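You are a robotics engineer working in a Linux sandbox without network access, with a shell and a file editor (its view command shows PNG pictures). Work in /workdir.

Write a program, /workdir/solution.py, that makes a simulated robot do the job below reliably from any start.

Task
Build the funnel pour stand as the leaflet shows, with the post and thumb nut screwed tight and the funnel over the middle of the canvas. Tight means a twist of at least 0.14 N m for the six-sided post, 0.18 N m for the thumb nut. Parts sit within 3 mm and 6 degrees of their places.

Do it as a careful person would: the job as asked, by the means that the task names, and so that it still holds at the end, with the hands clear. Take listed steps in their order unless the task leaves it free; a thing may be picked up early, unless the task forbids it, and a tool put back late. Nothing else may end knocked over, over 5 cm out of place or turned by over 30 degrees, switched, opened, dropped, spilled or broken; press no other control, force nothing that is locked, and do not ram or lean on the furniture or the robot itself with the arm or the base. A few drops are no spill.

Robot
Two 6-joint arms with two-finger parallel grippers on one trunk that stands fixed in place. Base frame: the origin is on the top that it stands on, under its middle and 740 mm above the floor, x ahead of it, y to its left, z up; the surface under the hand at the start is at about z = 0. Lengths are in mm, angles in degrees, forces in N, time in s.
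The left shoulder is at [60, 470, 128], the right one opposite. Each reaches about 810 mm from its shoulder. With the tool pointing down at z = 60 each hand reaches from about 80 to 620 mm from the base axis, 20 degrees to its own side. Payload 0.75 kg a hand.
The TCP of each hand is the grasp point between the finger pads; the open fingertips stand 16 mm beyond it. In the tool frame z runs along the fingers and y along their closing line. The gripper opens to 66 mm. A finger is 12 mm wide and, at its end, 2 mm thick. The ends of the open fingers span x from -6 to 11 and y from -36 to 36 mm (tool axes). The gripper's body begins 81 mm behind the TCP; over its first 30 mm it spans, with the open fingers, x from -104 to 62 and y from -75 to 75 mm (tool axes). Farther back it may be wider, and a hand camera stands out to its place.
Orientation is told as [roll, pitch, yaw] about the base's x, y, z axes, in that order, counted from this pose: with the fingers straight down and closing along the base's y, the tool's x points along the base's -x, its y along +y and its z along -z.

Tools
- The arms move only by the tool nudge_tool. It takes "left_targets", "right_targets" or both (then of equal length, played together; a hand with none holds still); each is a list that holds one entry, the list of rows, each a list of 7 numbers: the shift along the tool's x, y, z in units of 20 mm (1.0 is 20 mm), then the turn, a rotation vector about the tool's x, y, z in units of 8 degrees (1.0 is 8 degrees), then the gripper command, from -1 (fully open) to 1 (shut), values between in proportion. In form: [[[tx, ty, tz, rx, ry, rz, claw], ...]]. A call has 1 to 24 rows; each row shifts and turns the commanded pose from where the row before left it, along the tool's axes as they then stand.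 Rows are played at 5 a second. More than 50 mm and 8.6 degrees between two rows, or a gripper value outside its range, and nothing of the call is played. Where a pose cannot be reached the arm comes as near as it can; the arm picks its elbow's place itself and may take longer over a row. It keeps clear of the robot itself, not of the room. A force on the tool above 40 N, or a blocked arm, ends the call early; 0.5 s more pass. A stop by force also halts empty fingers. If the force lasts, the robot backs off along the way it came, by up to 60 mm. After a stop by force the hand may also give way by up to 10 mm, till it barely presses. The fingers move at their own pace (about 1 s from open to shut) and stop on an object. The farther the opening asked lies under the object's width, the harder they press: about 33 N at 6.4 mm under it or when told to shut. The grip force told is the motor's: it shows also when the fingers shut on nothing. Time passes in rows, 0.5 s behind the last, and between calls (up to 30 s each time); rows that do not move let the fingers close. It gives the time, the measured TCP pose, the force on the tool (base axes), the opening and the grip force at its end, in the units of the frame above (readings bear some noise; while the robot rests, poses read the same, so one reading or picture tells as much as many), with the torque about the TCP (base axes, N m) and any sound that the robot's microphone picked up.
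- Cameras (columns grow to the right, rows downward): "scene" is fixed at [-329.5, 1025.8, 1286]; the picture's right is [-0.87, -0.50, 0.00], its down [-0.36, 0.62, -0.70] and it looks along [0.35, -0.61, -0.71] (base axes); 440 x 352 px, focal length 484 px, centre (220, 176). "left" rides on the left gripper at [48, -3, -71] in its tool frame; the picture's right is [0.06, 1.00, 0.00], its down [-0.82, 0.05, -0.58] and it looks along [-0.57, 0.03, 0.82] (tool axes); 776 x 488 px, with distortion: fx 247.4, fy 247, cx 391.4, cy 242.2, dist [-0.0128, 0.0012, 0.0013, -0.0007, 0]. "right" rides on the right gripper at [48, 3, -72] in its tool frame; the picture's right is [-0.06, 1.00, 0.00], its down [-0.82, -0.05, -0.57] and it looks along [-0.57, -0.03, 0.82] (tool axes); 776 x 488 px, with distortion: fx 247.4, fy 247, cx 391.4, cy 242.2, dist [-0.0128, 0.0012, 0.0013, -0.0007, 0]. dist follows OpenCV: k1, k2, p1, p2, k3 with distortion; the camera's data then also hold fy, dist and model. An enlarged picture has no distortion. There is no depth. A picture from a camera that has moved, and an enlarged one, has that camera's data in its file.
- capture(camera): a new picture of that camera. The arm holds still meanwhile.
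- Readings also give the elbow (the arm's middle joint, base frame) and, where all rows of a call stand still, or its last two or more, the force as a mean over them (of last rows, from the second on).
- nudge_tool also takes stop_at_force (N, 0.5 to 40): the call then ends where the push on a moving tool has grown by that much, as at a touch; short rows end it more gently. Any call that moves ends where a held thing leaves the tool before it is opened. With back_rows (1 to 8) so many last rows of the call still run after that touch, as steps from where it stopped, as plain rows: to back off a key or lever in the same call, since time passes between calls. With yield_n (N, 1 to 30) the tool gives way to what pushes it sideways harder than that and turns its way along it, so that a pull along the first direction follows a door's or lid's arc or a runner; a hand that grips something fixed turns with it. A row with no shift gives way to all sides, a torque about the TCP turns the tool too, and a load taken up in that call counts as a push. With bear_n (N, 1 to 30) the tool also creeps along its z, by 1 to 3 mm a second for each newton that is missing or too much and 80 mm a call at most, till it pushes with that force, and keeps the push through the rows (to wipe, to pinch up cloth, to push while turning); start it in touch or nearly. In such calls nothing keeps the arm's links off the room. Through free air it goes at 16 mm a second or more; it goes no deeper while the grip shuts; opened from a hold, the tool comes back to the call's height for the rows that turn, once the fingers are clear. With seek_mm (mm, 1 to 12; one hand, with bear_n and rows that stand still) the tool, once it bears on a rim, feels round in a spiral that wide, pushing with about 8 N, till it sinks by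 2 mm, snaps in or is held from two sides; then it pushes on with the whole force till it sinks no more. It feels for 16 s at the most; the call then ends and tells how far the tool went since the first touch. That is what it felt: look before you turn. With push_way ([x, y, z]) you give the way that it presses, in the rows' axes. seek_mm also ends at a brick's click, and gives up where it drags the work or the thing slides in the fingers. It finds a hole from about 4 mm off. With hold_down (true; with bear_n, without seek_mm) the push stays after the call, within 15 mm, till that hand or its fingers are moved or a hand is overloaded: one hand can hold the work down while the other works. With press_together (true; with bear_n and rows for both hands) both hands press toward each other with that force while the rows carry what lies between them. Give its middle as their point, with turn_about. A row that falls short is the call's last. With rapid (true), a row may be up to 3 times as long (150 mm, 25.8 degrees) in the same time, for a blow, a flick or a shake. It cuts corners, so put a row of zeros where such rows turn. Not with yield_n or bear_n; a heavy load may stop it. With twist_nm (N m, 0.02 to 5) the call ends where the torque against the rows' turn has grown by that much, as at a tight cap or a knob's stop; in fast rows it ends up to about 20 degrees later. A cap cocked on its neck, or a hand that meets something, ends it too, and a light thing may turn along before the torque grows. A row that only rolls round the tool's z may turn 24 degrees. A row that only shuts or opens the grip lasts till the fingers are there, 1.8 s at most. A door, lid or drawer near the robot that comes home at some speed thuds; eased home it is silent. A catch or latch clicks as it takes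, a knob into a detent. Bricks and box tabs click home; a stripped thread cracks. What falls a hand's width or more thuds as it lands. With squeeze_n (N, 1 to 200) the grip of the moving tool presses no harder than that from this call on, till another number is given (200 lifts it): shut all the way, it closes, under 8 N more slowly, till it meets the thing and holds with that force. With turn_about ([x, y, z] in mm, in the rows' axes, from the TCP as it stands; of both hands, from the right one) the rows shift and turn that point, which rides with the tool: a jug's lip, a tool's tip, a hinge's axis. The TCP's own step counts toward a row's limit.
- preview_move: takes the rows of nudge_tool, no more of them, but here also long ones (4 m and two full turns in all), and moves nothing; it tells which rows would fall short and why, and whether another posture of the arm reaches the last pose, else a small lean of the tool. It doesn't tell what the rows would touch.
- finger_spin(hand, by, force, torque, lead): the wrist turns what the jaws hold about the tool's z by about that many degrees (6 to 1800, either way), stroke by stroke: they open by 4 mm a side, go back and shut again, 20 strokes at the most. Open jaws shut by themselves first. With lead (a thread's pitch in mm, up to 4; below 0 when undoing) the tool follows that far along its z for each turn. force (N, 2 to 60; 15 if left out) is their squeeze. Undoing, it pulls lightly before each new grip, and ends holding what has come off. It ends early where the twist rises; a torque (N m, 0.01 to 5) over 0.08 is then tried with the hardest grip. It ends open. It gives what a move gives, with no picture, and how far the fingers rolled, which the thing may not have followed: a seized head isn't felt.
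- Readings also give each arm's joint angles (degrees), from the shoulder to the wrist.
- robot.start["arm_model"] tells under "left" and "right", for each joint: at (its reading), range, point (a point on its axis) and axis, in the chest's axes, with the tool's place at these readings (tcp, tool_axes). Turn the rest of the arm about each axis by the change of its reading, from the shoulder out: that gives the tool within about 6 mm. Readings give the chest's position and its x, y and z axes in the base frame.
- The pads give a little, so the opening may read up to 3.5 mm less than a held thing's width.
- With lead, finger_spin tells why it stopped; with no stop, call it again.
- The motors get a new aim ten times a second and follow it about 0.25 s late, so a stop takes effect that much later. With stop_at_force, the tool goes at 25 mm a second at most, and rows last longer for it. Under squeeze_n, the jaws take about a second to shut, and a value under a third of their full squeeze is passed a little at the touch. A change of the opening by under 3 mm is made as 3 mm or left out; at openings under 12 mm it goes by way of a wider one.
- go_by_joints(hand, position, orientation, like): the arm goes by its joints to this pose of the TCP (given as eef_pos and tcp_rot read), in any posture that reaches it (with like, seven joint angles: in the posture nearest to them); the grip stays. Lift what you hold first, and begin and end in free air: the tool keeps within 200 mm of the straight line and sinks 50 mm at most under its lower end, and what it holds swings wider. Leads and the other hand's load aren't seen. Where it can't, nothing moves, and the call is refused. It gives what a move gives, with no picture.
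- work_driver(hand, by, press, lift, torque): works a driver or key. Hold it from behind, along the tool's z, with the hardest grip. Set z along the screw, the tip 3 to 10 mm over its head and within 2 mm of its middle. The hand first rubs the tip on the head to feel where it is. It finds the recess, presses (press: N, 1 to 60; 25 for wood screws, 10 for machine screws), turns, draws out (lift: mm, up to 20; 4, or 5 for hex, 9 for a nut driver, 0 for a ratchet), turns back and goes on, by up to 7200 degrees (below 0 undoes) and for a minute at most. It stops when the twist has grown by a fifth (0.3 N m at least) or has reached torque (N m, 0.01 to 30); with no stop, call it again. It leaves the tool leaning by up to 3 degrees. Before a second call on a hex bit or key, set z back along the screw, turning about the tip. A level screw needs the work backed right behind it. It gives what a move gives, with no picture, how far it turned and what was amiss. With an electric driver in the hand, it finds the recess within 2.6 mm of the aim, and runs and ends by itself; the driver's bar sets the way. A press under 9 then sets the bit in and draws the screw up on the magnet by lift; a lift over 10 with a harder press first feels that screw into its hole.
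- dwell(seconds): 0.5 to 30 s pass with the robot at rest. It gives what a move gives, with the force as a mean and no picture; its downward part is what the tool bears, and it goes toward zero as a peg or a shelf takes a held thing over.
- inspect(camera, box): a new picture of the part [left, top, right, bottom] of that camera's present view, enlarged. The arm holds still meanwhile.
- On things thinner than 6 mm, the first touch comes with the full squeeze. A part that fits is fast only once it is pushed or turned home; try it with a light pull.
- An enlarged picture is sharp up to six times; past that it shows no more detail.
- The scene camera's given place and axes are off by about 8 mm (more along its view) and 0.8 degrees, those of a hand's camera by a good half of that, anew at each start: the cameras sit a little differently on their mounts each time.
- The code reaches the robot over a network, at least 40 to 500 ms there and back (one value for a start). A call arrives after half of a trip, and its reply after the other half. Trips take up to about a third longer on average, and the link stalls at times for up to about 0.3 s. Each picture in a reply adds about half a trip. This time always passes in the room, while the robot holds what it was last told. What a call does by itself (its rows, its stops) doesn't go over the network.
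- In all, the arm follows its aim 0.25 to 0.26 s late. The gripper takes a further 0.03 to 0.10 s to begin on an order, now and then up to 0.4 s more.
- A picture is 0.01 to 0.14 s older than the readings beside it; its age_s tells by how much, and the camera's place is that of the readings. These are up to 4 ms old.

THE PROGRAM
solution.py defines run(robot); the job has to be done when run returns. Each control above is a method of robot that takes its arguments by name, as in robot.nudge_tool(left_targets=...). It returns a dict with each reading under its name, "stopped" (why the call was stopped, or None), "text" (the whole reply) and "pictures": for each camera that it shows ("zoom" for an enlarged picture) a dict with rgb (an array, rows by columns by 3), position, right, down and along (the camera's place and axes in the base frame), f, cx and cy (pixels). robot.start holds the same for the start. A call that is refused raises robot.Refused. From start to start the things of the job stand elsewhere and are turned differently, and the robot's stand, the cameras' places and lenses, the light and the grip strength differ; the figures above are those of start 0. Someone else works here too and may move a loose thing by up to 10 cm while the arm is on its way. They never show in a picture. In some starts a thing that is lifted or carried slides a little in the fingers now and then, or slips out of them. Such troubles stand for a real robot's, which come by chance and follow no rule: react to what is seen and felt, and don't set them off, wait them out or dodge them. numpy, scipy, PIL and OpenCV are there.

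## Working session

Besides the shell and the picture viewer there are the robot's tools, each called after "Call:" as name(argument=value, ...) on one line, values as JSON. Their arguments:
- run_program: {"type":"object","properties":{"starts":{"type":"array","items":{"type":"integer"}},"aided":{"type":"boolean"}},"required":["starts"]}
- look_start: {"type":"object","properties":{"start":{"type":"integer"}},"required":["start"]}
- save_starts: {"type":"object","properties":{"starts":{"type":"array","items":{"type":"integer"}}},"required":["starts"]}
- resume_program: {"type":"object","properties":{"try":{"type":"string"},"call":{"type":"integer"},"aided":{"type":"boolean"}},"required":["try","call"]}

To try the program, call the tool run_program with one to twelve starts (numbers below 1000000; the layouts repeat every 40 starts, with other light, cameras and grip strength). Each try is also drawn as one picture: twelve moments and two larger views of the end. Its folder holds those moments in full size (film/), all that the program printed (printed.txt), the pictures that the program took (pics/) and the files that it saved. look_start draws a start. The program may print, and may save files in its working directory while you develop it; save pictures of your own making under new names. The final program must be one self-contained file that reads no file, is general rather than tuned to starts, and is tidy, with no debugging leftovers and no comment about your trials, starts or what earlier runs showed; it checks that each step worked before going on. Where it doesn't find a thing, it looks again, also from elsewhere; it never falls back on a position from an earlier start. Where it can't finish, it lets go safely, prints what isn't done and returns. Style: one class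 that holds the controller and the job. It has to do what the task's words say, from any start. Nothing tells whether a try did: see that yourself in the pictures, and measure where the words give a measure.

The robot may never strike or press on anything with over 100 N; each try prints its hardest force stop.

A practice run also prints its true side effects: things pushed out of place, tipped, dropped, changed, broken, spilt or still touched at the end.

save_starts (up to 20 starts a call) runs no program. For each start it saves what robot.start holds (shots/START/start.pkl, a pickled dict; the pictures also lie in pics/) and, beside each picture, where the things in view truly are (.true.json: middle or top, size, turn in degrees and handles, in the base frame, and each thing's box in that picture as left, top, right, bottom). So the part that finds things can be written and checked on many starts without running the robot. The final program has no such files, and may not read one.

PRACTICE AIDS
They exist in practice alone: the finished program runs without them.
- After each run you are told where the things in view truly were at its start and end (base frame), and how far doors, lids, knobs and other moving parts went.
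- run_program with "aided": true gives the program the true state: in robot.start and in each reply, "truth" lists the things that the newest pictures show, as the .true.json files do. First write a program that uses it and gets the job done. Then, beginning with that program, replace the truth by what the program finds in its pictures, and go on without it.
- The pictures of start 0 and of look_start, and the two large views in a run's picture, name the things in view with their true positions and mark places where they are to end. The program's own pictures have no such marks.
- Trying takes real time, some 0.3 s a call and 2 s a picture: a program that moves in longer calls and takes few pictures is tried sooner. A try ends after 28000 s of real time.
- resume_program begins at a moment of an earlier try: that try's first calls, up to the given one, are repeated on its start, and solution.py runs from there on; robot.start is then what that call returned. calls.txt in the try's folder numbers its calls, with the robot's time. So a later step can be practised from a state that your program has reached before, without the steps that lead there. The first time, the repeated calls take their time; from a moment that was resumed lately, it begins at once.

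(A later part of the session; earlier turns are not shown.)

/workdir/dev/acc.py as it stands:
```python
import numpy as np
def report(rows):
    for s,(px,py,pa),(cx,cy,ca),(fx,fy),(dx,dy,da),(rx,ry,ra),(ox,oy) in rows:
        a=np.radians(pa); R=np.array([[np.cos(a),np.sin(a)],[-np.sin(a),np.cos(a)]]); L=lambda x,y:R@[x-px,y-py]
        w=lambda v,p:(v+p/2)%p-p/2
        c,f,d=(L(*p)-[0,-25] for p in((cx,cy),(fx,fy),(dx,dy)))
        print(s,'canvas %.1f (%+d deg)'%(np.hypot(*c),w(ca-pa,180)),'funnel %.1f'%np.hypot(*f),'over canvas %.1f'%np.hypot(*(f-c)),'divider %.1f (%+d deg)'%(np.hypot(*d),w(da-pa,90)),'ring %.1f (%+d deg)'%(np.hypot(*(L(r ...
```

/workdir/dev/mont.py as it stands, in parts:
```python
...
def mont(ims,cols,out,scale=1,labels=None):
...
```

```bash
cd /workdir/dev; cat mont.py; python3 -c "
from mont import mont
import cv2,glob
fs=sorted([f for f in glob.glob('/workdir/runs/051_start334/pics/*.png') if 'zoom' not in f and 'scene' not in f],key=lambda f:int(f.split('/')[-1].split('_')[0]))
fs=[f for f in fs if int(f.split('/')[-1].split('_')[0])>=884]
print(len(fs))
ims=[cv2.resize(cv2.imread(f)[...,::-1],None,fx=.5,fy=.5,interpolation=cv2.INTER_AREA) for f in fs]
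lab=[f.split('/')[-1][:-4] for f in fs]
mont(ims[:20],4,'/workdir/pics/a.png',labels=lab[:20])
mont(ims[20:40],4,'/workdir/pics/b.png',labels=lab[20:40])
"; sed -n '840,1118p' ../runs/051_start334/calls.txt | awk '{printf "%s:%s:%s ",$1,int($2),substr($4,1,3)}' | head -c 4500
```

```text
import cv2,numpy as np,pickle,sys
def mont(ims,cols,out,scale=1,labels=None):
    h=max(i.shape[0] for i in ims); w=max(i.shape[1] for i in ims)
    rows=(len(ims)+cols-1)//cols
    M=np.zeros((rows*h,cols*w,3),np.uint8)
    for k,i in enumerate(ims):
        i=np.ascontiguousarray(i).copy()
        if labels: cv2.putText(i,str(labels[k]),(3,16),0,0.55,(255,0,255),1,cv2.LINE_AA)
        M[k//cols*h:k//cols*h+i.shape[0],k%cols*w:k%cols*w+i.shape[1]]=i
    if scale!=1: M=cv2.resize(M,None,fx=scale,fy=scale,interpolation=cv2.INTER_AREA)
    cv2.imwrite(out,M[...,::-1])
45
840:1388:ins 841:1393:nud 842:1394:dwe 843:1394:cap 844:1394:ins 845:1401:nud 846:1406:nud 847:1407:nud 848:1408:dwe 849:1408:cap 850:1408:ins 851:1409:nud 852:1411:nud 853:1413:nud 854:1414:nud 855:1420:nud 856:1426:nud 857:1427:nud 858:1428:nud 859:1429:nud 860:1430:dwe 861:1430:cap 862:1430:ins 863:1433:nud 864:1435:nud 865:1442:nud 866:1447:nud 867:1448:dwe 868:1448:cap 869:1448:ins 870:1450:nud 871:1456:nud 872:1458:nud 873:1459:dwe 874:1459:cap 875:1459:ins 876:1463:nud 877:1464:nud 878:1465:nud 879:1467:nud 880:1470:nud 881:1475:nud 882:1476:nud 883:1477:dwe 884:1477:cap 885:1477:ins 886:1484:nud 887:1485:nud 888:1487:nud 889:1488:dwe 890:1488:cap 891:1488:ins 892:1491:nud 893:1492:dwe 894:1492:cap 895:1492:ins 896:1498:nud 897:1504:nud 898:1507:nud 899:1508:dwe 900:1509:cap 901:1509:ins 902:1510:nud 903:1511:nud 904:1513:nud 905:1514:nud 906:1515:nud 907:1516:nud 908:1518:nud 909:1523:nud 910:1527:nud 911:1528:nud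 912:1529:nud 913:1530:nud 914:1531:nud 915:1534:nud 916:1539:nud 917:1545:nud 918:1546:nud 919:1547:dwe 920:1548:cap 921:1548:ins 922:1551:nud 923:1552:nud 924:1553:nud 925:1555:nud 926:1558:nud 927:1559:dwe 928:1559:cap 929:1559:ins 930:1565:nud 931:1566:dwe 932:1566:cap 933:1566:ins 934:1570:nud 935:1571:dwe 936:1571:cap 937:1571:ins 938:1579:nud 939:1580:nud 940:1581:dwe 941:1581:cap 942:1581:ins 943:1583:nud 944:1584:nud 945:1585:nud 946:1586:nud 947:1587:nud 948:1589:nud 949:1591:nud 950:1596:nud 951:1600:nud 952:1601:nud 953:1602:nud 954:1604:nud 955:1607:nud 956:1612:nud 957:1616:nud 958:1617:dwe 959:1617:cap 960:1617:ins 961:1620:nud 962:1621:nud 963:1622:nud 964:1624:nud 965:1630:nud 966:1631:nud 967:1632:dwe 968:1632:cap 969:1632:ins 970:1639:nud 971:1640:dwe 972:1640:cap 973:1640:ins 974:1643:nud 975:1644:dwe 976:1644:cap 977:1644:ins 978:1650:nud 979:1651:dwe 980:1651:cap 981:1651:ins 982:1652:nud 983:1653:nud 984:1655:nud 985:1656:nud 986:1658:nud 987:1664:nud 988:1667:nud 989:1668:dwe 990:1668:cap 991:1668:ins 992:1671:nud 993:1678:nud 994:1682:nud 995:1683:dwe 996:1683:cap 997:1683:ins 998:1686:nud 999:1687:nud 1000:1689:nud 1001:1691:nud 1002:1694:nud 1003:1695:dwe 1004:1695:cap 1005:1695:ins 1006:1701:nud 1007:1702:dwe 1008:1702:cap 1009:1702:ins 1010:1706:nud 1011:1707:dwe 1012:1707:cap 1013:1707:ins 1014:1713:nud 1015:1714:dwe 1016:1714:cap 1017:1714:ins 1018:1715:nud 1019:1717:nud 1020:1718:nud 1021:1719:nud 1022:1721:nud 1023:1723:nud 1024:1724:nud 1025:1726:nud 1026:1728:nud 1027:1731:nud 1028:1732:dwe 1029:1732:cap 1030:1733:ins 1031:1739:nud 1032:1740:dwe 1033:1740:cap 1034:1740:ins 1035:1744:nud 1036:1745:dwe 1037:1745:cap 1038:1745:ins 1039:1748:nud 1040:1749:dwe 1041:1749:cap 1042:1750:ins 1043:1755:nud 1044:1756:dwe 1045:1756:cap 1046:1757:ins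 1047:1761:nud 1048:1762:dwe 1049:1762:cap 1050:1762:ins 1051:1765:nud 1052:1766:dwe 1053:1766:cap 1054:1766:ins 1055:1776:nud 1056:1779:nud 1057:1780:dwe 1058:1781:cap 1059:1781:ins 1060:1782:nud 1061:1784:nud 1062:1785:nud 1063:1787:nud 1064:1793:nud 1065:1797:nud 1066:1798:dwe 1067:1798:cap 1068:1799:ins 1069:1801:nud 1070:1807:nud 1071:1813:nud 1072:1814:nud 1073:1815:dwe 1074:1815:cap 1075:1815:ins 1076:1818:nud 1077:1819:nud 1078:1820:nud 1079:1822:nud 1080:1828:nud 1081:1832:nud 1082:1833:dwe 1083:1833:cap 1084:1833:ins 1085:1839:nud 1086:1840:dwe 1087:1840:cap 1088:1840:ins 1089:1843:nud 1090:1844:dwe 1091:1844:cap 1092:1845:ins 1093:1854:nud 1094:1859:nud 1095:1860:dwe 1096:1860:cap 1097:1860:ins 1098:1861:nud 1099:1863:nud 1100:1865:nud 1101:1866:nud 1102:1873:nud 1103:1876:nud 1104:1877:dwe 1105:1877:cap 1106:1877:ins 1107:1880:nud 1108:1886:nud 1109:1889:nud 1110:1890:dwe 1111:1890:cap 1112:1890:ins 1113:1893:nud 1114:1894:nud 1115:1895:nud 1116:1897:nud 1117:1903:nud 1118:1905:nud 
```

View /workdir/pics/a.png

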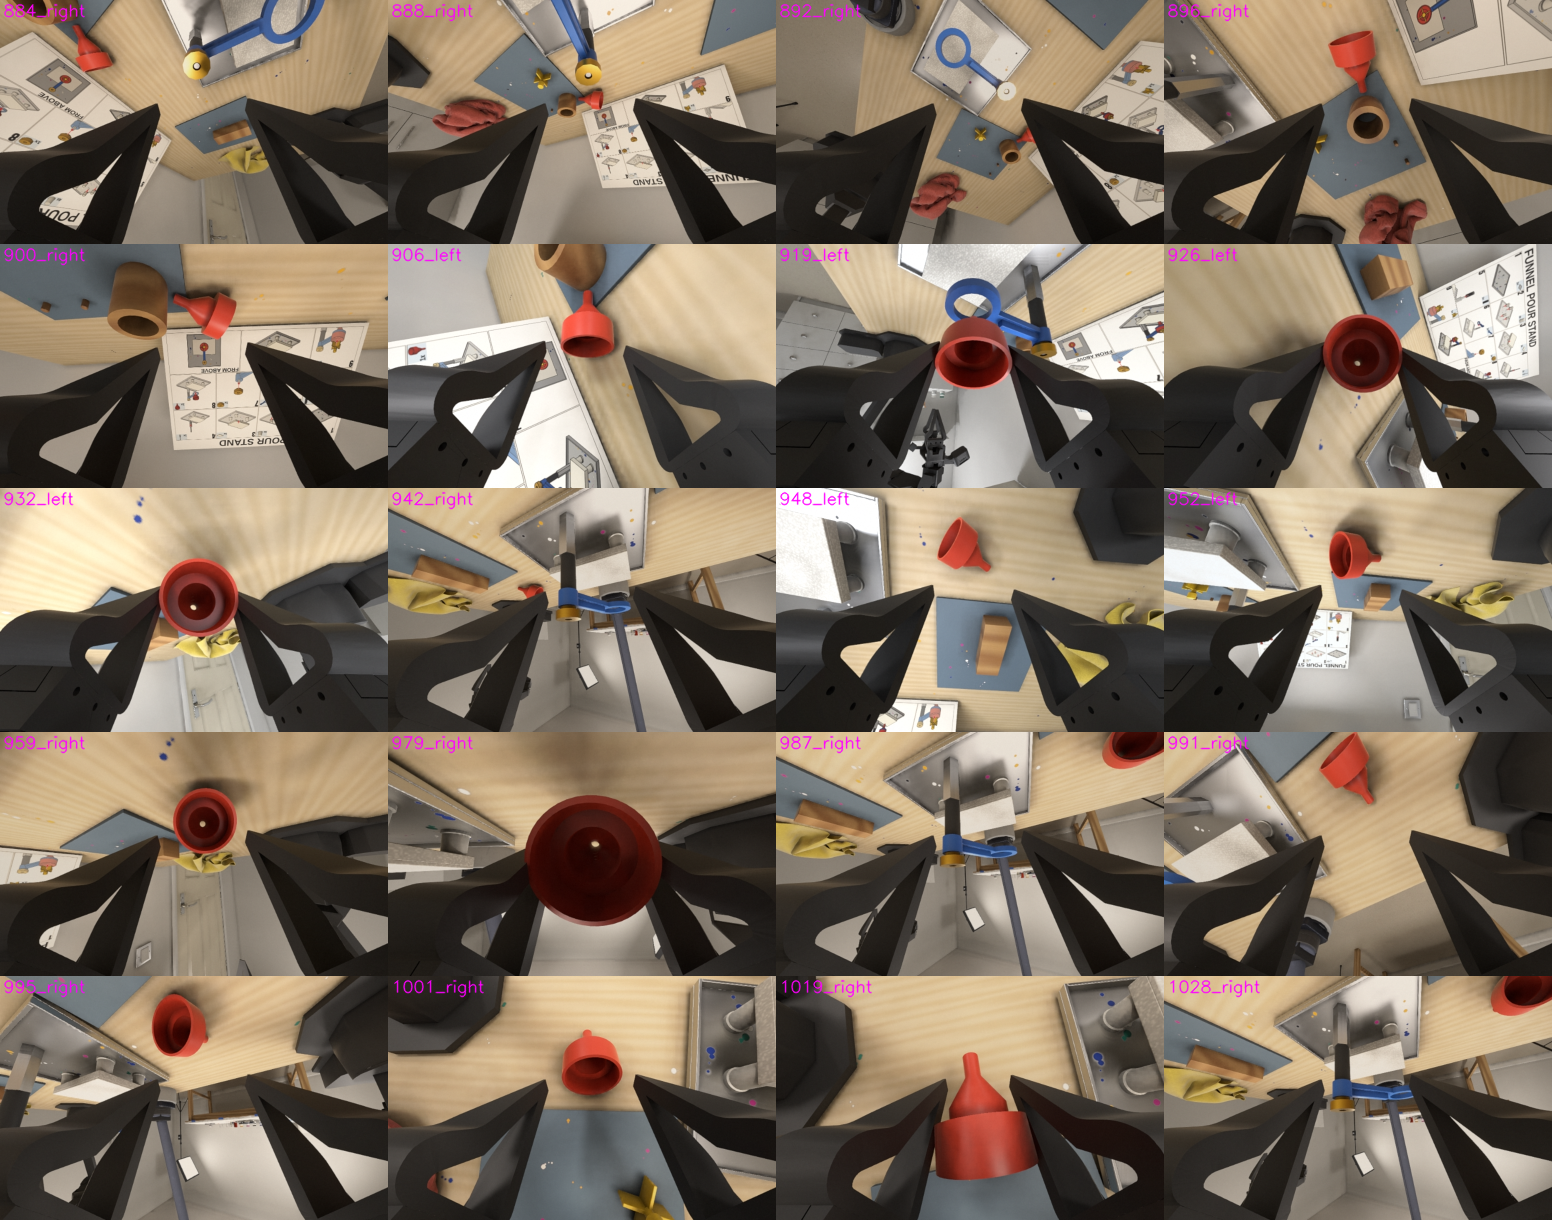

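View /workdir/pics/b.png

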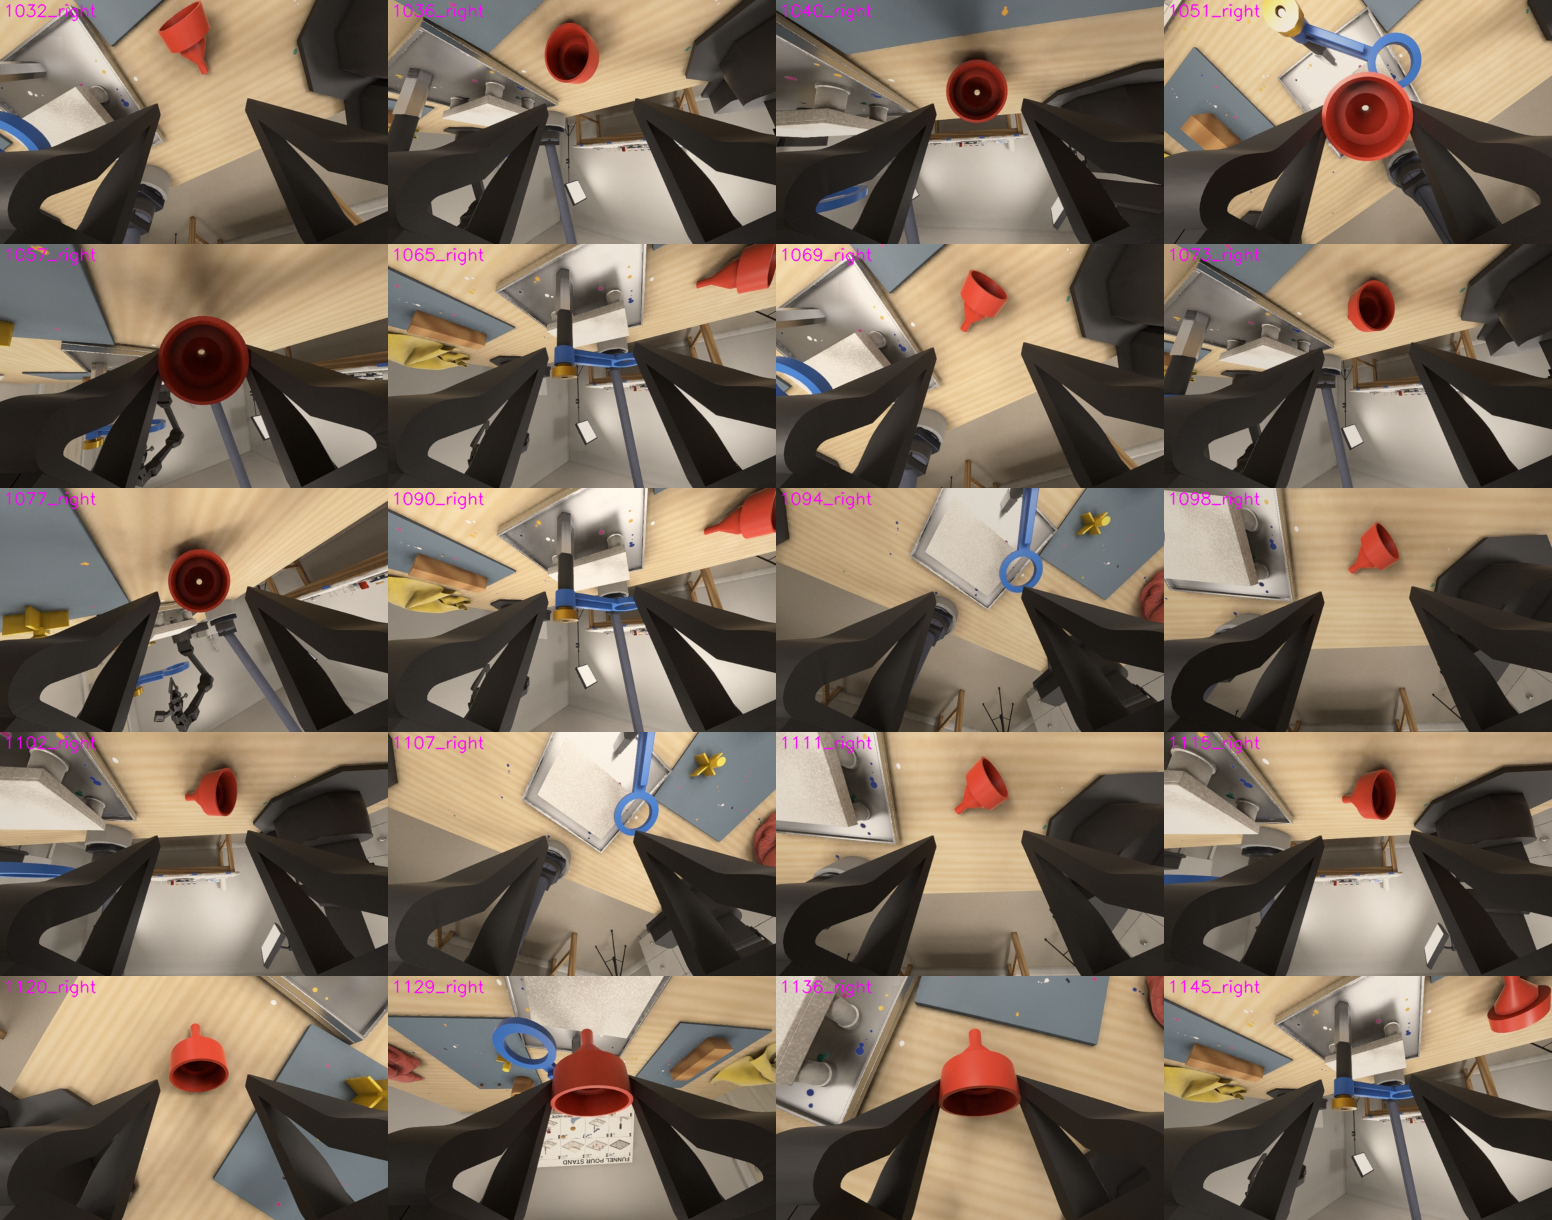

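```bash
cd /workdir; cd dev; python3 -c "
from acc import report
report([
(322,(196,-15,-95),(172,-13,85),(172,-13),(172,-12,-95),(216,-17,-95),(276,-22)),
(325,(267,-1,92),(292,-1,92),(290,0),(291,0,3),(247,-3,92),(187,-5)),
(328,(275,-17,-179),(275,7,-179),(275,8),(275,8,-89),(276,-37,-179),(277,-97)),
(329,(193,-15,-97),(167,-11,-98),(168,-11),(168,-10,-8),(212,-18,-97),(272,-25)),
(333,(259,4,104),(283,9,103),(283,11),(284,11,14),(240,-1,104),(182,-15)),
(336,(260,3,100),(284,8,99),(284,9),(284,8,101),(240,1,101),(181,-11)),
(337,(197,-26,-99),(173,-23,80),(173,-22),(173,-22,-101),(216,-30,-99),(276,-39)),
(340,(194,-20,-99),(170,-15,81),(170,-17),(169,-17,82),(214,-23,-98),(273,-32)),
(341,(206,-24,-102),(182,-19,78),(181,-20),(182,-19,169),(225,-28,-102),(284,-40)),
(343,(198,24,-85),(172,22,95),(173,22),(173,23,-175),(218,25,-85),(278,31)),
(347,(224,-18,-111),(200,-9,68),(201,-9),(200,-9,-22),(242,-26,-112),(298,-47)),
])" | cut -c1-110; python3 mk.py; cat ../src/f_plan.py
```

```text
322 canvas 0.9 (+0 deg) funnel 0.9 over canvas 0.0 divider 1.2 (+0 deg) ring 0.3 (+0 deg) post 0.3 div local [
325 canvas 0.9 (+0 deg) funnel 2.0 over canvas 2.2 divider 1.0 (+1 deg) ring 1.3 (+0 deg) post 1.2 div local [
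328 canvas 1.1 (+0 deg) funnel 0.4 over canvas 1.0 divider 0.4 (+0 deg) ring 0.7 (+0 deg) post 0.6 div local [
329 canvas 1.5 (-1 deg) funnel 1.0 over canvas 1.0 divider 2.0 (-1 deg) ring 1.0 (+0 deg) post 0.5 div local [
333 canvas 1.1 (-1 deg) funnel 1.0 over canvas 2.0 divider 1.2 (+0 deg) ring 0.4 (+0 deg) post 0.7 div local [
336 canvas 0.9 (-1 deg) funnel 1.8 over canvas 1.0 divider 0.9 (+1 deg) ring 1.5 (+1 deg) post 0.2 div local [
337 canvas 1.1 (-1 deg) funnel 0.7 over canvas 1.0 divider 0.7 (-2 deg) ring 1.2 (+0 deg) post 0.5 div local [
340 canvas 1.3 (+0 deg) funnel 1.1 over canvas 2.0 divider 1.0 (+1 deg) ring 0.3 (+1 deg) post 0.5 div local [
341 canvas 0.5 (+0 deg) funnel 1.3 over canvas 1.4 divider 0.5 (+1 deg) ring 0.6 (+0 deg) post 0.7 div local [
343 canvas 1.1 (+0 deg) funnel 0.2 over canvas 1.0 divider 1.2 (+0 deg) ring 0.7 (+0 deg) post 0.3 div local [
347 canvas 0.7 (-1 deg) funnel 0.3 over canvas 1.0 divider 0.7 (-1 deg) ring 1.1 (-1 deg) post 0.8 div local [


# ---------------------------------------------------------------- room to move

# The gripper's body as boxes in the tool's frame; the robot's trunk and shoulders as points in the base frame.
BODY = np.array([[(-20, 20), (-75, 75), (-107, -81)], [(-32, 32), (-75, 75), (-109, -104)],
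                 [(-35, 20), (-22, 22), (-140, -95)], [(-110, -35), (-22, 22), (-148, -103)],
                 [(40, 66), (-20, 20), (-104, -71)], [(-35, 35), (-35, 35), (-235, -140)]], float)
BODY_POINTS = np.vstack([grid(*(np.linspace(*ends, 4) for ends in box)).reshape(-1, 3) for box in BODY])
FINGER_PLANES = np.unique(ConvexHull(FINGER.corners).equations.round(5), axis=0)
ROBOT = np.vstack([skin_points(rod(radius, 0, height), 12) + (x, y, 0) for x, y, radius, height in
                   ((0, 0, 58, 110), (-25, 0, 40, 260), (60, 470, 105, 190), (60, -470, 105, 190))])
BACK = shift(-45 * Z)
PINCH = 12
SIDES = turn(Z, steps(0, 270, 90)) @ shift([(75, 0, 0), (50, 0, 0)] * 2)


def make_scene(things, cloths, balks):
    """What the hand has to keep clear of: the things that lie flat as a ground, all else as points.

    The walls are where no part can lie; the balks are tool poses at which something went wrong.
    """
    def skins(things):
        return [apply(thing.pose, thing.skin[thing.skin[:, 2] > FLOOR + 1] if thing.name == "pan" else thing.skin)
                for thing in things]

    flats = [thing for thing in things if thing.name in ("board", "pan")]
    walls = np.vstack([ROBOT, *skins(thing for thing in things if thing.name == "leaflet")])
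    points = np.vstack([cloths, walls, *skins(thing for thing in things if thing.name not in ("board", "leaflet"))])
    return Record(flats=flats, walls=walls[:, :2], points=points, tree=cKDTree(points), balks=balks)


def ground(scene, points):
    """The height of the table, the board or the pan's floor under each point."""
    height = np.zeros(len(points))
    for flat in scene.flats:
        over = (abs(apply(inverse(flat.pose), points)) < flat.shape.corners.max(0) + 2)[:, :2].all(1)
        height = np.maximum(height, over * min(flat.shape.corners[:, 2].max(), FLOOR))
    return height


def sunk(scene, thing):
    """How far the thing would reach into the ground."""
    corners = apply(thing.pose, thing.shape.corners)
    foot = corners[corners[:, 2].argmin()]
    return ground(scene, np.array([foot, middle_of(thing)])).min() - foot[2]


def hand_distance(points, tool, gap):
    """How near the hand comes to the points, up to 25 mm."""
    points = apply(inverse(tool), points)
    points = points[(abs(points - (-22, 0, -110)) < (113, 100, 152)).all(1)]
    body = points[points[:, 2] < -46]
    body = (abs(body[:, None] - BODY.mean(2)) - np.ptp(BODY, axis=2) / 2).max(2).min(initial=25)
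    points[:, 1] = abs(points[:, 1]) - gap / 2
    return min(body, (points @ FINGER_PLANES[:, :3].T + FINGER_PLANES[:, 3]).max(1).min(initial=25))


def clearance(scene, tool, gap):
    """How near the hand comes to the things around it, and to the ground."""
    finger = FINGER.corners + gap / 2 * Y
    corners = apply(tool, np.vstack([finger, finger * [1, -1, 1], BODY_POINTS]))
    corners = corners[corners[:, 2] < 40]
    return hand_distance(scene.points, tool, gap), (corners[:, 2] - ground(scene, corners)).min(initial=25)


def crowding(scene, gap, *tools, wanted=9):
    """The cost of too little room around the hand in any of these poses, and of a balk; infinite if it would touch."""
    cost = 0
    for tool in tools:
        beside, below = clearance(scene, tool, gap)
        if min(beside, below) < 1.2:
            return np.inf
        cost = max(cost, (3 * max(1 - beside / wanted, 0)) ** 2 + max(3 - below, 0) ** 2)
    misses = [twist_of(inverse(balk) @ tools[0]) for balk in scene.balks]
    return cost + sum(4 * max(1 - length(miss[3:]) / 40, 0) for miss in misses if length(miss[:3]) < 70)


def strain(arm, *tools):
    """The cost of coming near the arm's limits in any of these poses; infinite out of reach."""
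    joints = joints_for(arm, np.array(np.broadcast_arrays(*tools)))
    spare = np.where(np.ptp(joints, axis=0).max(-1) < 90, leeway(arm, joints).min(0), -1)
    return np.where(spare > 2, (np.maximum(18 - spare, 0) / 6) ** 2, np.inf)


def lean_of(tools):
    return angle(tools[..., :3, 2], -Z)


def cheapest(costs, extra):
    """The index at which the costs plus an extra cost, dearer to reckon, are least, and that sum."""
    best, least = None, np.inf
    for index in zip(*np.unravel_index(np.argsort(costs, axis=None), costs.shape)):
        if costs[index] >= least:
            break
        total = costs[index] + extra(*index)
        if total < least:
            best, least = index, total
    return best, least


def within_reach(arm, tool, spare=6):
    """The pose, leant outward and then drawn toward the shoulder as far as the stretched arm needs."""
    for step in range(48):
        if joints_for(arm, tool)[2] - arm.crank + min(arm.offsets[2], 0) > 15 + spare:
            break
        inward = unit((arm.shoulder - tool[:3, 3]) * [1, 1, 0])
        tool = (turn_about(tool[:3, 3], np.cross(Z, inward), 2) if step < 8 else shift(8 * inward)) @ tool
    return tool


def widest_gap(scene, tool, gap):
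    """How far beyond that gap the fingers can open, and draw back, without coming near anything."""
    def room(gap):
        return min(5, *clearance(scene, tool, gap), *clearance(scene, tool @ BACK, gap))

    least = room(gap) - 0.3
    while gap < OPEN and room(gap + 3) > least:
        gap = min(gap + 3, OPEN)
    return gap


def route(arm, scene, goal):
    """Joint angles that lead to the goal by the lowest way with room, else by the roomiest; None if all touch."""
    load = apply(arm.grip, arm.held.skin[::3]) if arm.held else np.zeros((0, 3))

    def room(tool):
        points = apply(tool, load)
        beside, below = scene.tree.query(points, distance_upper_bound=25)[0], points[:, 2] - ground(scene, points)
        return min(*clearance(scene, tool, arm.gap), beside.min(initial=25), below.min(initial=25))

    def climb(tool, height):
        rises = np.linspace(0, height - tool[2, 3], 2 + int(abs(height - tool[2, 3]) / 60))[1:]
        return [within_reach(arm, shift(rise * Z) @ tool) for rise in rises if rise > 0]

    best, most, ends = None, -np.inf, (room(arm.tool), room(goal))
    for height in (0, 80, 110, 140, 170, 200, 230, 260, 300, 350):
        stages = [*climb(arm.tool, height), *climb(goal, height)[::-1], goal]
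        corners = np.clip([arm.q, *joints_for(arm, np.array(stages))], *(arm.limits + (3, -3)).T)
        tools = true_tool(arm, np.vstack([np.linspace(a, b, 2 + int((abs(b - a) * (5, 4, 3, 2, 2, 1)).max() / 10))
                                          for a, b in zip(corners, corners[1:])]))
        away = [length(tools[:, :3, 3] - end[:3, 3]) + angle(tools[:, :3, 0], end[:3, 0]) / 2
                for end in (arm.tool, goal)]
        wanted = np.minimum(18, np.minimum(ends[0] + away[0] / 7, ends[1] + away[1] / 7) - 2)
        rooms = np.array([room(tool) for tool in tools])
        spare = (rooms - wanted).min() - height / 500
        if spare > most and (rooms > np.minimum(wanted - 2, 3)).all():
            best, most = list(corners[1:]), spare
        if most > -height / 500:
            break
    return best


# ---------------------------------------------------------------- choosing poses

def sight(arm, point, yaw, lean, distance):
    """The tool pose from which the hand's camera has the point in the clear part of its picture."""
    tool = tool_pose((0, 0, 0), yaw, lean, yaw)
    return shift(point - apply(tool, arm.mount[:3, 3] + distance * unit((-0.2, 0, 1)))) @ tool


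def plan_sight(arm, scene, blockers, marks, distance, eyes):
    """A pose near the present one that shows the marks well, and from another side than these eyes did."""
    point = marks.mean(0)
    tools = np.array([sight(arm, point, yaw, lean, distance * more)
                      for yaw in steps(0, 330, 30) for lean in (-10, 10, 25, 40) for more in (1, 1.25)])
    joints, rays = joints_for(arm, tools), (tools @ arm.mount)[:, :3, 3] - point
    costs = strain(arm, tools) + abs(joints - arm.q).max(1) / 100 + length(rays) / 100 + (angle(rays, Z) / 40) ** 2
    for eye in eyes:
        costs += (np.maximum(45 - angle(rays, eye - point), 0) / 10) ** 2

    def extra(k):
        hidden = ~in_sight(viewpoint(arm, joints[k], OPEN), marks, blockers)
        return hidden.sum() + crowding(scene, OPEN, tools[k], wanted=25)

    best, _ = cheapest(costs, extra)
    return tools[best] if best else within_reach(arm, sight(arm, point, 0, 0, 400))


def plan_transfer(arm, scene, thing, seat, mouth):
    """The best grasp for moving a part onto a seat, and the tool's pose there; None if the arm can't."""
    grip = GRIPS[thing.name]
    picks, own = thing.pose @ grip.grasps, apply(thing.pose, thing.skin)
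    costs = grip.costs + strain(arm, picks, picks @ BACK, shift(50 * Z) @ picks) + (lean_of(picks) / 40) ** 2
    usable = (costs < np.inf) & (lean_of(picks) < 80) & (abs(picks[:, 2, 1]) < 0.75)
    grasps, picks = grip.grasps[usable], picks[usable]
    places = seat @ turn(Z, np.arange(0, 360, grip.period or 15)) @ grasps[:, None]
    costs = (costs[usable, None] + strain(arm, places, shift((mouth + 18) * Z) @ places, places @ shift(-25 * Z))
             + (lean_of(places) / 35) ** 2 + (np.maximum(lean_of(places) - 55, 0) / 6) ** 2 * (mouth > 0))
    roll = joints_for(arm, places)[..., 5]
    costs += ((roll + 120) / 100) ** 2 if thing.name in THREADS and mouth else (roll / 200) ** 2

    @cache
    def taking(k):
        if hand_distance(own, picks[k], grip.wide) < 2:
            return np.inf
        return (crowding(scene, grip.wide, picks[k], picks[k] @ shift(-20 * Z))
                + crowding(scene, OPEN, picks[k] @ BACK) / 2)

    @cache
    def placing(*numbers):
        tool = np.reshape(numbers, (4, 4))
        above = shift(mouth / 2 * Z) @ tool, shift(mouth * Z) @ tool
        return crowding(scene, grip.wide, tool, tool @ shift(-25 * Z), *above, wanted=6)

    best, cost = cheapest(costs, lambda k, n: taking(k) + (taking(k) < np.inf and placing(*places[k, n].round(3).flat)))
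    return best and Record(arm=arm, pose=thing.pose, grasp=grasps[best[0]], place=places[best], seat=seat, cost=cost)


def best_plan(plans):
    return min(filter(None, plans), key=lambda plan: plan.cost, default=None)


def free_spots(scene, near, radius, count):
    """Level places with room for a thing of that radius and for the hand, best near the given point."""
    spots = grid(steps(140, 470, 15), steps(-450, 450, 15), [0]).reshape(-1, 3)
    levels = np.array([ground(scene, spots + (radius + 5) * way) for way in turn(Z, steps(0, 315, 45))[:, :3, 0]])
    spots[:, 2] = levels[0]
    room = cKDTree(scene.points[:, :2]).query(spots[:, :2])[0] - radius
    costs = length(spots - near) / 100 + (np.maximum(70 - room, 0) / 20) ** 2
    costs[(np.ptp(levels, axis=0) > 0) | (levels[0] >= FLOOR) | (room < 12)] = np.inf
    chosen = []
    while len(chosen) < count and costs.min() < np.inf:
        chosen.append(spots[costs.argmin()])
        costs[length(spots - chosen[-1]) < 70] = np.inf
    return chosen


def rests_at(thing, spot, arm, tilts):
    """Poses at these tilts in which a part can be left at the spot; if it lies, with its top toward the arm."""
    return [shift(spot) @ resting(thing.shape, turn(Z, heading(arm.shoulder - spot) + yaw) @ turn(Y, tilt))
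            for tilt in tilts for yaw in ((0, -70, 70) if tilt else (0,))]


def plan_move(arms, scene, thing, seat):
    """The best first move toward the seat: straight onto it, or to a rest where the part can be grasped anew.

    An overturned part that can't be righted where it lies is first brought to a free spot.
    """
    def transfer(arms, pose, goal, mouth):
        twins = [pose] + [pose @ turn_about(thing.shape.middle, X, 180)] * (thing.name == "sleeve")
        return best_plan(plan_transfer(arm, scene, make_thing(thing.name, twin), goal, mouth)
                         for arm in arms for twin in twins)

    def moves_to(spot, tilts):
        arm = min(arms, key=lambda arm: length(arm.shoulder - spot))
        return filter(None, (transfer([arm], thing.pose, rest, 0) for rest in rests_at(thing, spot, arm, tilts)))

    grip, tilt = GRIPS[thing.name], angle(thing.pose[:3, 2], Z)
    best = transfer(arms, thing.pose, seat, grip.mouth)
    if best and best.cost < 12:
        return best
    spots = free_spots(scene, middle_of(thing), thing.shape.radius, 5)
    for spot in spots:
        for first in moves_to(spot, grip.rests):
            then = transfer(arms, first.seat, seat, grip.mouth)
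            if then:
                first.cost += then.cost + 3
                best = best_plan([best, first])
        if best and best.cost < 18:
            break
    return best or tilt > 100 and best_plan(move for spot in spots[1:] for move in moves_to(spot, [tilt]))


def plan_put_aside(arm, scene):
    """A resting pose near by for the part that the arm holds, and the tool's pose there; None if there is none."""
    part, grip = arm.held, GRIPS[arm.held.name]
    for spot in free_spots(scene, middle_of(part), part.shape.radius, 8):
        rests = turn_about(spot, Z, steps(0, 330, 30))[:, None] @ rests_at(part, spot, arm, grip.rests)
        rests = (rests[:, :, None] @ turn(Z, steps(0, 330, 30))).reshape(-1, 4, 4)
        places = rests @ inverse(arm.grip)
        best, _ = cheapest(strain(arm, places, places @ BACK) + (lean_of(places) / 20) ** 2,
                           lambda k: crowding(scene, grip.wide, shift(3 * Z) @ places[k], places[k] @ BACK))
        if best:
            return rests[best], places[best]
    return None


def tool_at_seat(tool, grip, seat, period):
    """The pose, turned least from the tool's, at which a part held with that grip sits on the seat."""
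    tool = swing((tool @ grip)[:3, 2], seat[:3, 2]) @ tool
    if period:
        tool = turn(seat[:3, 2], -wrap(heading((inverse(seat) @ tool @ grip)[:3, 0]), period)) @ tool
    return shift(seat[:3, 3] - (tool @ grip)[:3, 3]) @ tool


def canvas_stances(pose, grasp, props, tilt, laying=False):
    """Two poses at a resting canvas: with the open lower finger at its edge, and holding it on its farthest prop.

    The hand is too wide to lie level so near the table, so it comes at a tilt.
    Let go at a steep one, the canvas would slide.
    """
    way = unit(grasp[:3, 2] * [1, 1, 0])
    edge, prop = grasp[:3, 3] * [1, 1, 0] - PINCH * way, way * dot(apply(inverse(pose), props), way).max()
    return (pose @ turn_about(edge, np.cross(Z, way), tilt) @ shift((OPEN / 2 - 8) * Z) @ grasp,
            pose @ turn_about(prop, np.cross(Z, way), min(tilt, 20) if laying else tilt) @ grasp)


def riser_tops(seat):
    return apply(seat @ shift(-MIDDLE), (PINS[:, None] + 11.5 * turn(Z, steps(0, 330, 30))[:, :3, 0]).reshape(-1, 3))


def props_under(scene, canvas):
    """The points on which the canvas rests."""
    corners = apply(canvas.pose, canvas.shape.corners)
    under = (abs(apply(inverse(canvas.pose), scene.points)) < (75, 50, 5)).all(1)
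    return np.vstack([scene.points[under], corners[corners[:, 2] < ground(scene, corners) + 4]])


def plan_canvas(arm, scene, pose, props, seat):
    """The best pinch for moving the canvas from its props onto the risers, and the tilts; None if the arm can't."""
    choices = grid(steps(0, 270, 90), steps(-30, 30, 10), steps(-40, 40, 10), (-90, 90)).reshape(-1, 4)
    side, skew, aside, roll = choices[(choices[:, 0] % 180 > 0) | (abs(choices[:, 2]) < 30)].T
    grasps = (turn(Z, side) @ shift(np.c_[np.where(side % 180, -50, -75), aside, np.full(len(side), 8)])
              @ turn(Z, skew) @ shift(PINCH * X) @ turn(Y, 90) @ turn(Z, roll))

    def stance(poses, grasp, props, laying):
        options = [(pose, tilt) for pose in poses for tilt in steps(15, 30 if laying else 35, 5)]
        under, holding = np.swapaxes([canvas_stances(pose, grasp, props, tilt, laying) for pose, tilt in options], 0, 1)
        under = shift(-4 * Z) @ under
        costs = strain(arm, under, under @ BACK, holding, shift(40 * Z) @ holding)
        best, cost = cheapest(costs + [(tilt / 20) ** 2 for _, tilt in options], lambda k: (
            crowding(scene, OPEN, under[k], under[k] @ BACK) + crowding(scene, 16, holding[k])))
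        return best and options[best[0]], cost

    @cache
    def ends(k):
        pick, cost = stance([pose], grasps[k], props, False)
        place, more = stance([seat, seat @ turn(Z, 180)], grasps[k], riser_tops(seat), True) if pick else (None, 0)
        return Record(arm=arm, grasp=grasps[k], pick=pick, place=place, cost=costs[k] + cost + more)

    costs = (skew / 15) ** 2 + (aside / 20) ** 2
    best, _ = cheapest(costs, lambda k: ends(k).cost - costs[k])
    return best and ends(best[0])


def plan_shove(arms, scene, tools, move, gap, costs=0):
    """The arm, and the one of these tool poses, from which the move (in the base frame) is easiest to make."""
    costs = costs + (lean_of(tools) / 25) ** 2 + [strain(arm, tools, tools @ BACK, move @ tools) for arm in arms]
    best, _ = cheapest(costs, lambda _, k: crowding(scene, gap, tools[k], tools[k] @ BACK, move @ tools[k]))
    return best and Record(arm=arms[best[0]], tool=tools[best[1]], move=move, gap=gap)


def pan_strain(left, right, poses):
    """How hard the pins, the stud and the canvas's middle are to work at, for each place of the pan."""
    def beyond(points, centre, limit, sign=1):
        places = (poses[..., None, :2, :2] @ np.atleast_2d(points)[:, :2, None])[..., 0] + poses[..., None, :2, 3]
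        return np.maximum(sign * (length(places - centre[:2]) - limit), 0).max(-1)

    return ((beyond(STUD, right.shoulder, 485) / 15) ** 2 + (beyond(MIDDLE, right.shoulder, 525) / 30) ** 2
            + (beyond(PINS, left.shoulder, 555) / 30) ** 2
            + (beyond(PINS, np.zeros(2), 155, -1) / 15) ** 2 + (beyond(STUD, np.zeros(2), 190, -1) / 10) ** 2)


def plan_pan_place(left, right, pan, things, yaw):
    """The place, on a free straight way and turned little from that yaw, at which both arms can do their work best."""
    low = np.vstack([ROBOT] + [apply(thing.pose, thing.skin) for thing in things])
    low = low[(low[:, 2] < 25) & (length(low - pan.pose[:3, 3]) < 420)]
    moves = grid(steps(-240, 60, 5), steps(-80, 80, 4), steps(-20, 20, 5)).reshape(-1, 3)
    poses = shift(moves * [1, 1, 0]) @ pan.pose @ turn(Z, moves[:, 2])

    def room(pose):
        return abs(apply(inverse(pose), low)[:, :2]).max(1).min() - 110

    def extra(k):
        way = length(moves[k] * [1, 1, 2])
        for share in (1, 0.5, 0.25, 0.75, 0.1):
            if room(between(pan.pose, poses[k], share)) < min(10, now + share * way / 8 - 1):
                return np.inf
        return 0

    now = room(pan.pose)
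    costs = (pan_strain(left, right, poses) + length(moves * [1, 1, 4]) / 80 + 0.5 * moves.any(1)
             + np.maximum(abs(wrap(heading(poses[:, :3, 0]) - yaw)) - 20, 0) ** 2)
    return poses[cheapest(costs, extra)[0]]


def plan_drag(arms, scene, pan, goal):
    """The best pinch on the rim for sliding the pan to the goal: where the force has to act, and pulling if it can."""
    side, along, spin, lean = grid(steps(0, 270, 90), steps(-90, 90, 10), (0, 180), steps(-30, 30, 15)).reshape(-1, 4).T
    tips = turn(Z, side) @ shift(np.c_[along, np.full(len(side), 108.5), 12.5 + abs(lean) / 12])
    tools, move = pan.pose @ tips @ turn(Z, spin) @ turn(Y, lean) @ DOWN @ shift(-13.5 * Z), goal @ inverse(pan.pose)
    twist, spots = twist_of(inverse(pan.pose) @ goal), tips[:, :2, 3]
    way = unit(twist[:2])
    aside = spots @ [way[1], -way[0]] - 85 ** 2 * twist[5] * RAD / max(length(twist[:2]), 5)
    costs = (aside / 15) ** 2 + 1.5 * (spots @ way < 0) + 99 * (length((move @ tools)[:, :2, 3]) < 145)
    return plan_shove(arms, scene, tools, move, 24, costs)


def standing_out(pose, goal):
    """How far each side of the canvas stands out from the goal, at two points."""
    return np.array([apply(inverse(goal @ side) @ pose @ side, [-30 * Y, 30 * Y])[:, 0] for side in SIDES])


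def plan_push(arms, scene, side, start, beyond):
    """Two open fingertips that push from so far outside of where a side of the canvas belongs to so far beyond it."""
    spin, lean = grid((180, 0), steps(0, 45, 15)).reshape(-1, 2).T
    tools = shift(7 * Z) @ turn(Y, lean) @ turn(Z, spin) @ DOWN @ shift(-16 * Z)
    edges = np.linspace(*FINGER.ends.swapaxes(0, 1), 120).reshape(-1, 3)
    fronts = np.array([points[points[:, 2] < 16, 0].min() for points in (apply(tool, edges) for tool in tools)])
    tools = side @ shift(np.outer(start - fronts, X)) @ tools
    return plan_shove(arms, scene, tools, shift(-(start + beyond) * side[:3, 0]), 56, spin == 0)


def plan_ring_turn(arms, scene, pose, height, move):
    """A grip round the ring arm's ring, or round the funnel at that height in it, for making the move."""
    spin, lean = grid((0, 180), steps(-30, 30, 15)).reshape(-1, 2).T
    tools = pose @ shift((105, 0, height)) @ turn(Z, spin) @ turn(Y, lean) @ DOWN @ shift(-12 * Z)
    return plan_shove(arms, scene, tools, move, OPEN)


def plan_knob_pinch(arm, scene, pose, way):
    """A stance at the divider's knob from which the closing fingers shift it by that way."""
    spin, lean = grid(steps(0, 345, 15), steps(-30, 30, 15)).reshape(-1, 2).T
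    tools = shift(pose[:3, 3] + way + 36 * Z) @ turn(Z, heading(way) + 90 + spin) @ turn(Y, lean) @ DOWN @ shift(-8 * Z)
    return plan_shove([arm], scene, tools, np.eye(4), 30, (wrap(spin, 180) / 15) ** 2)
```

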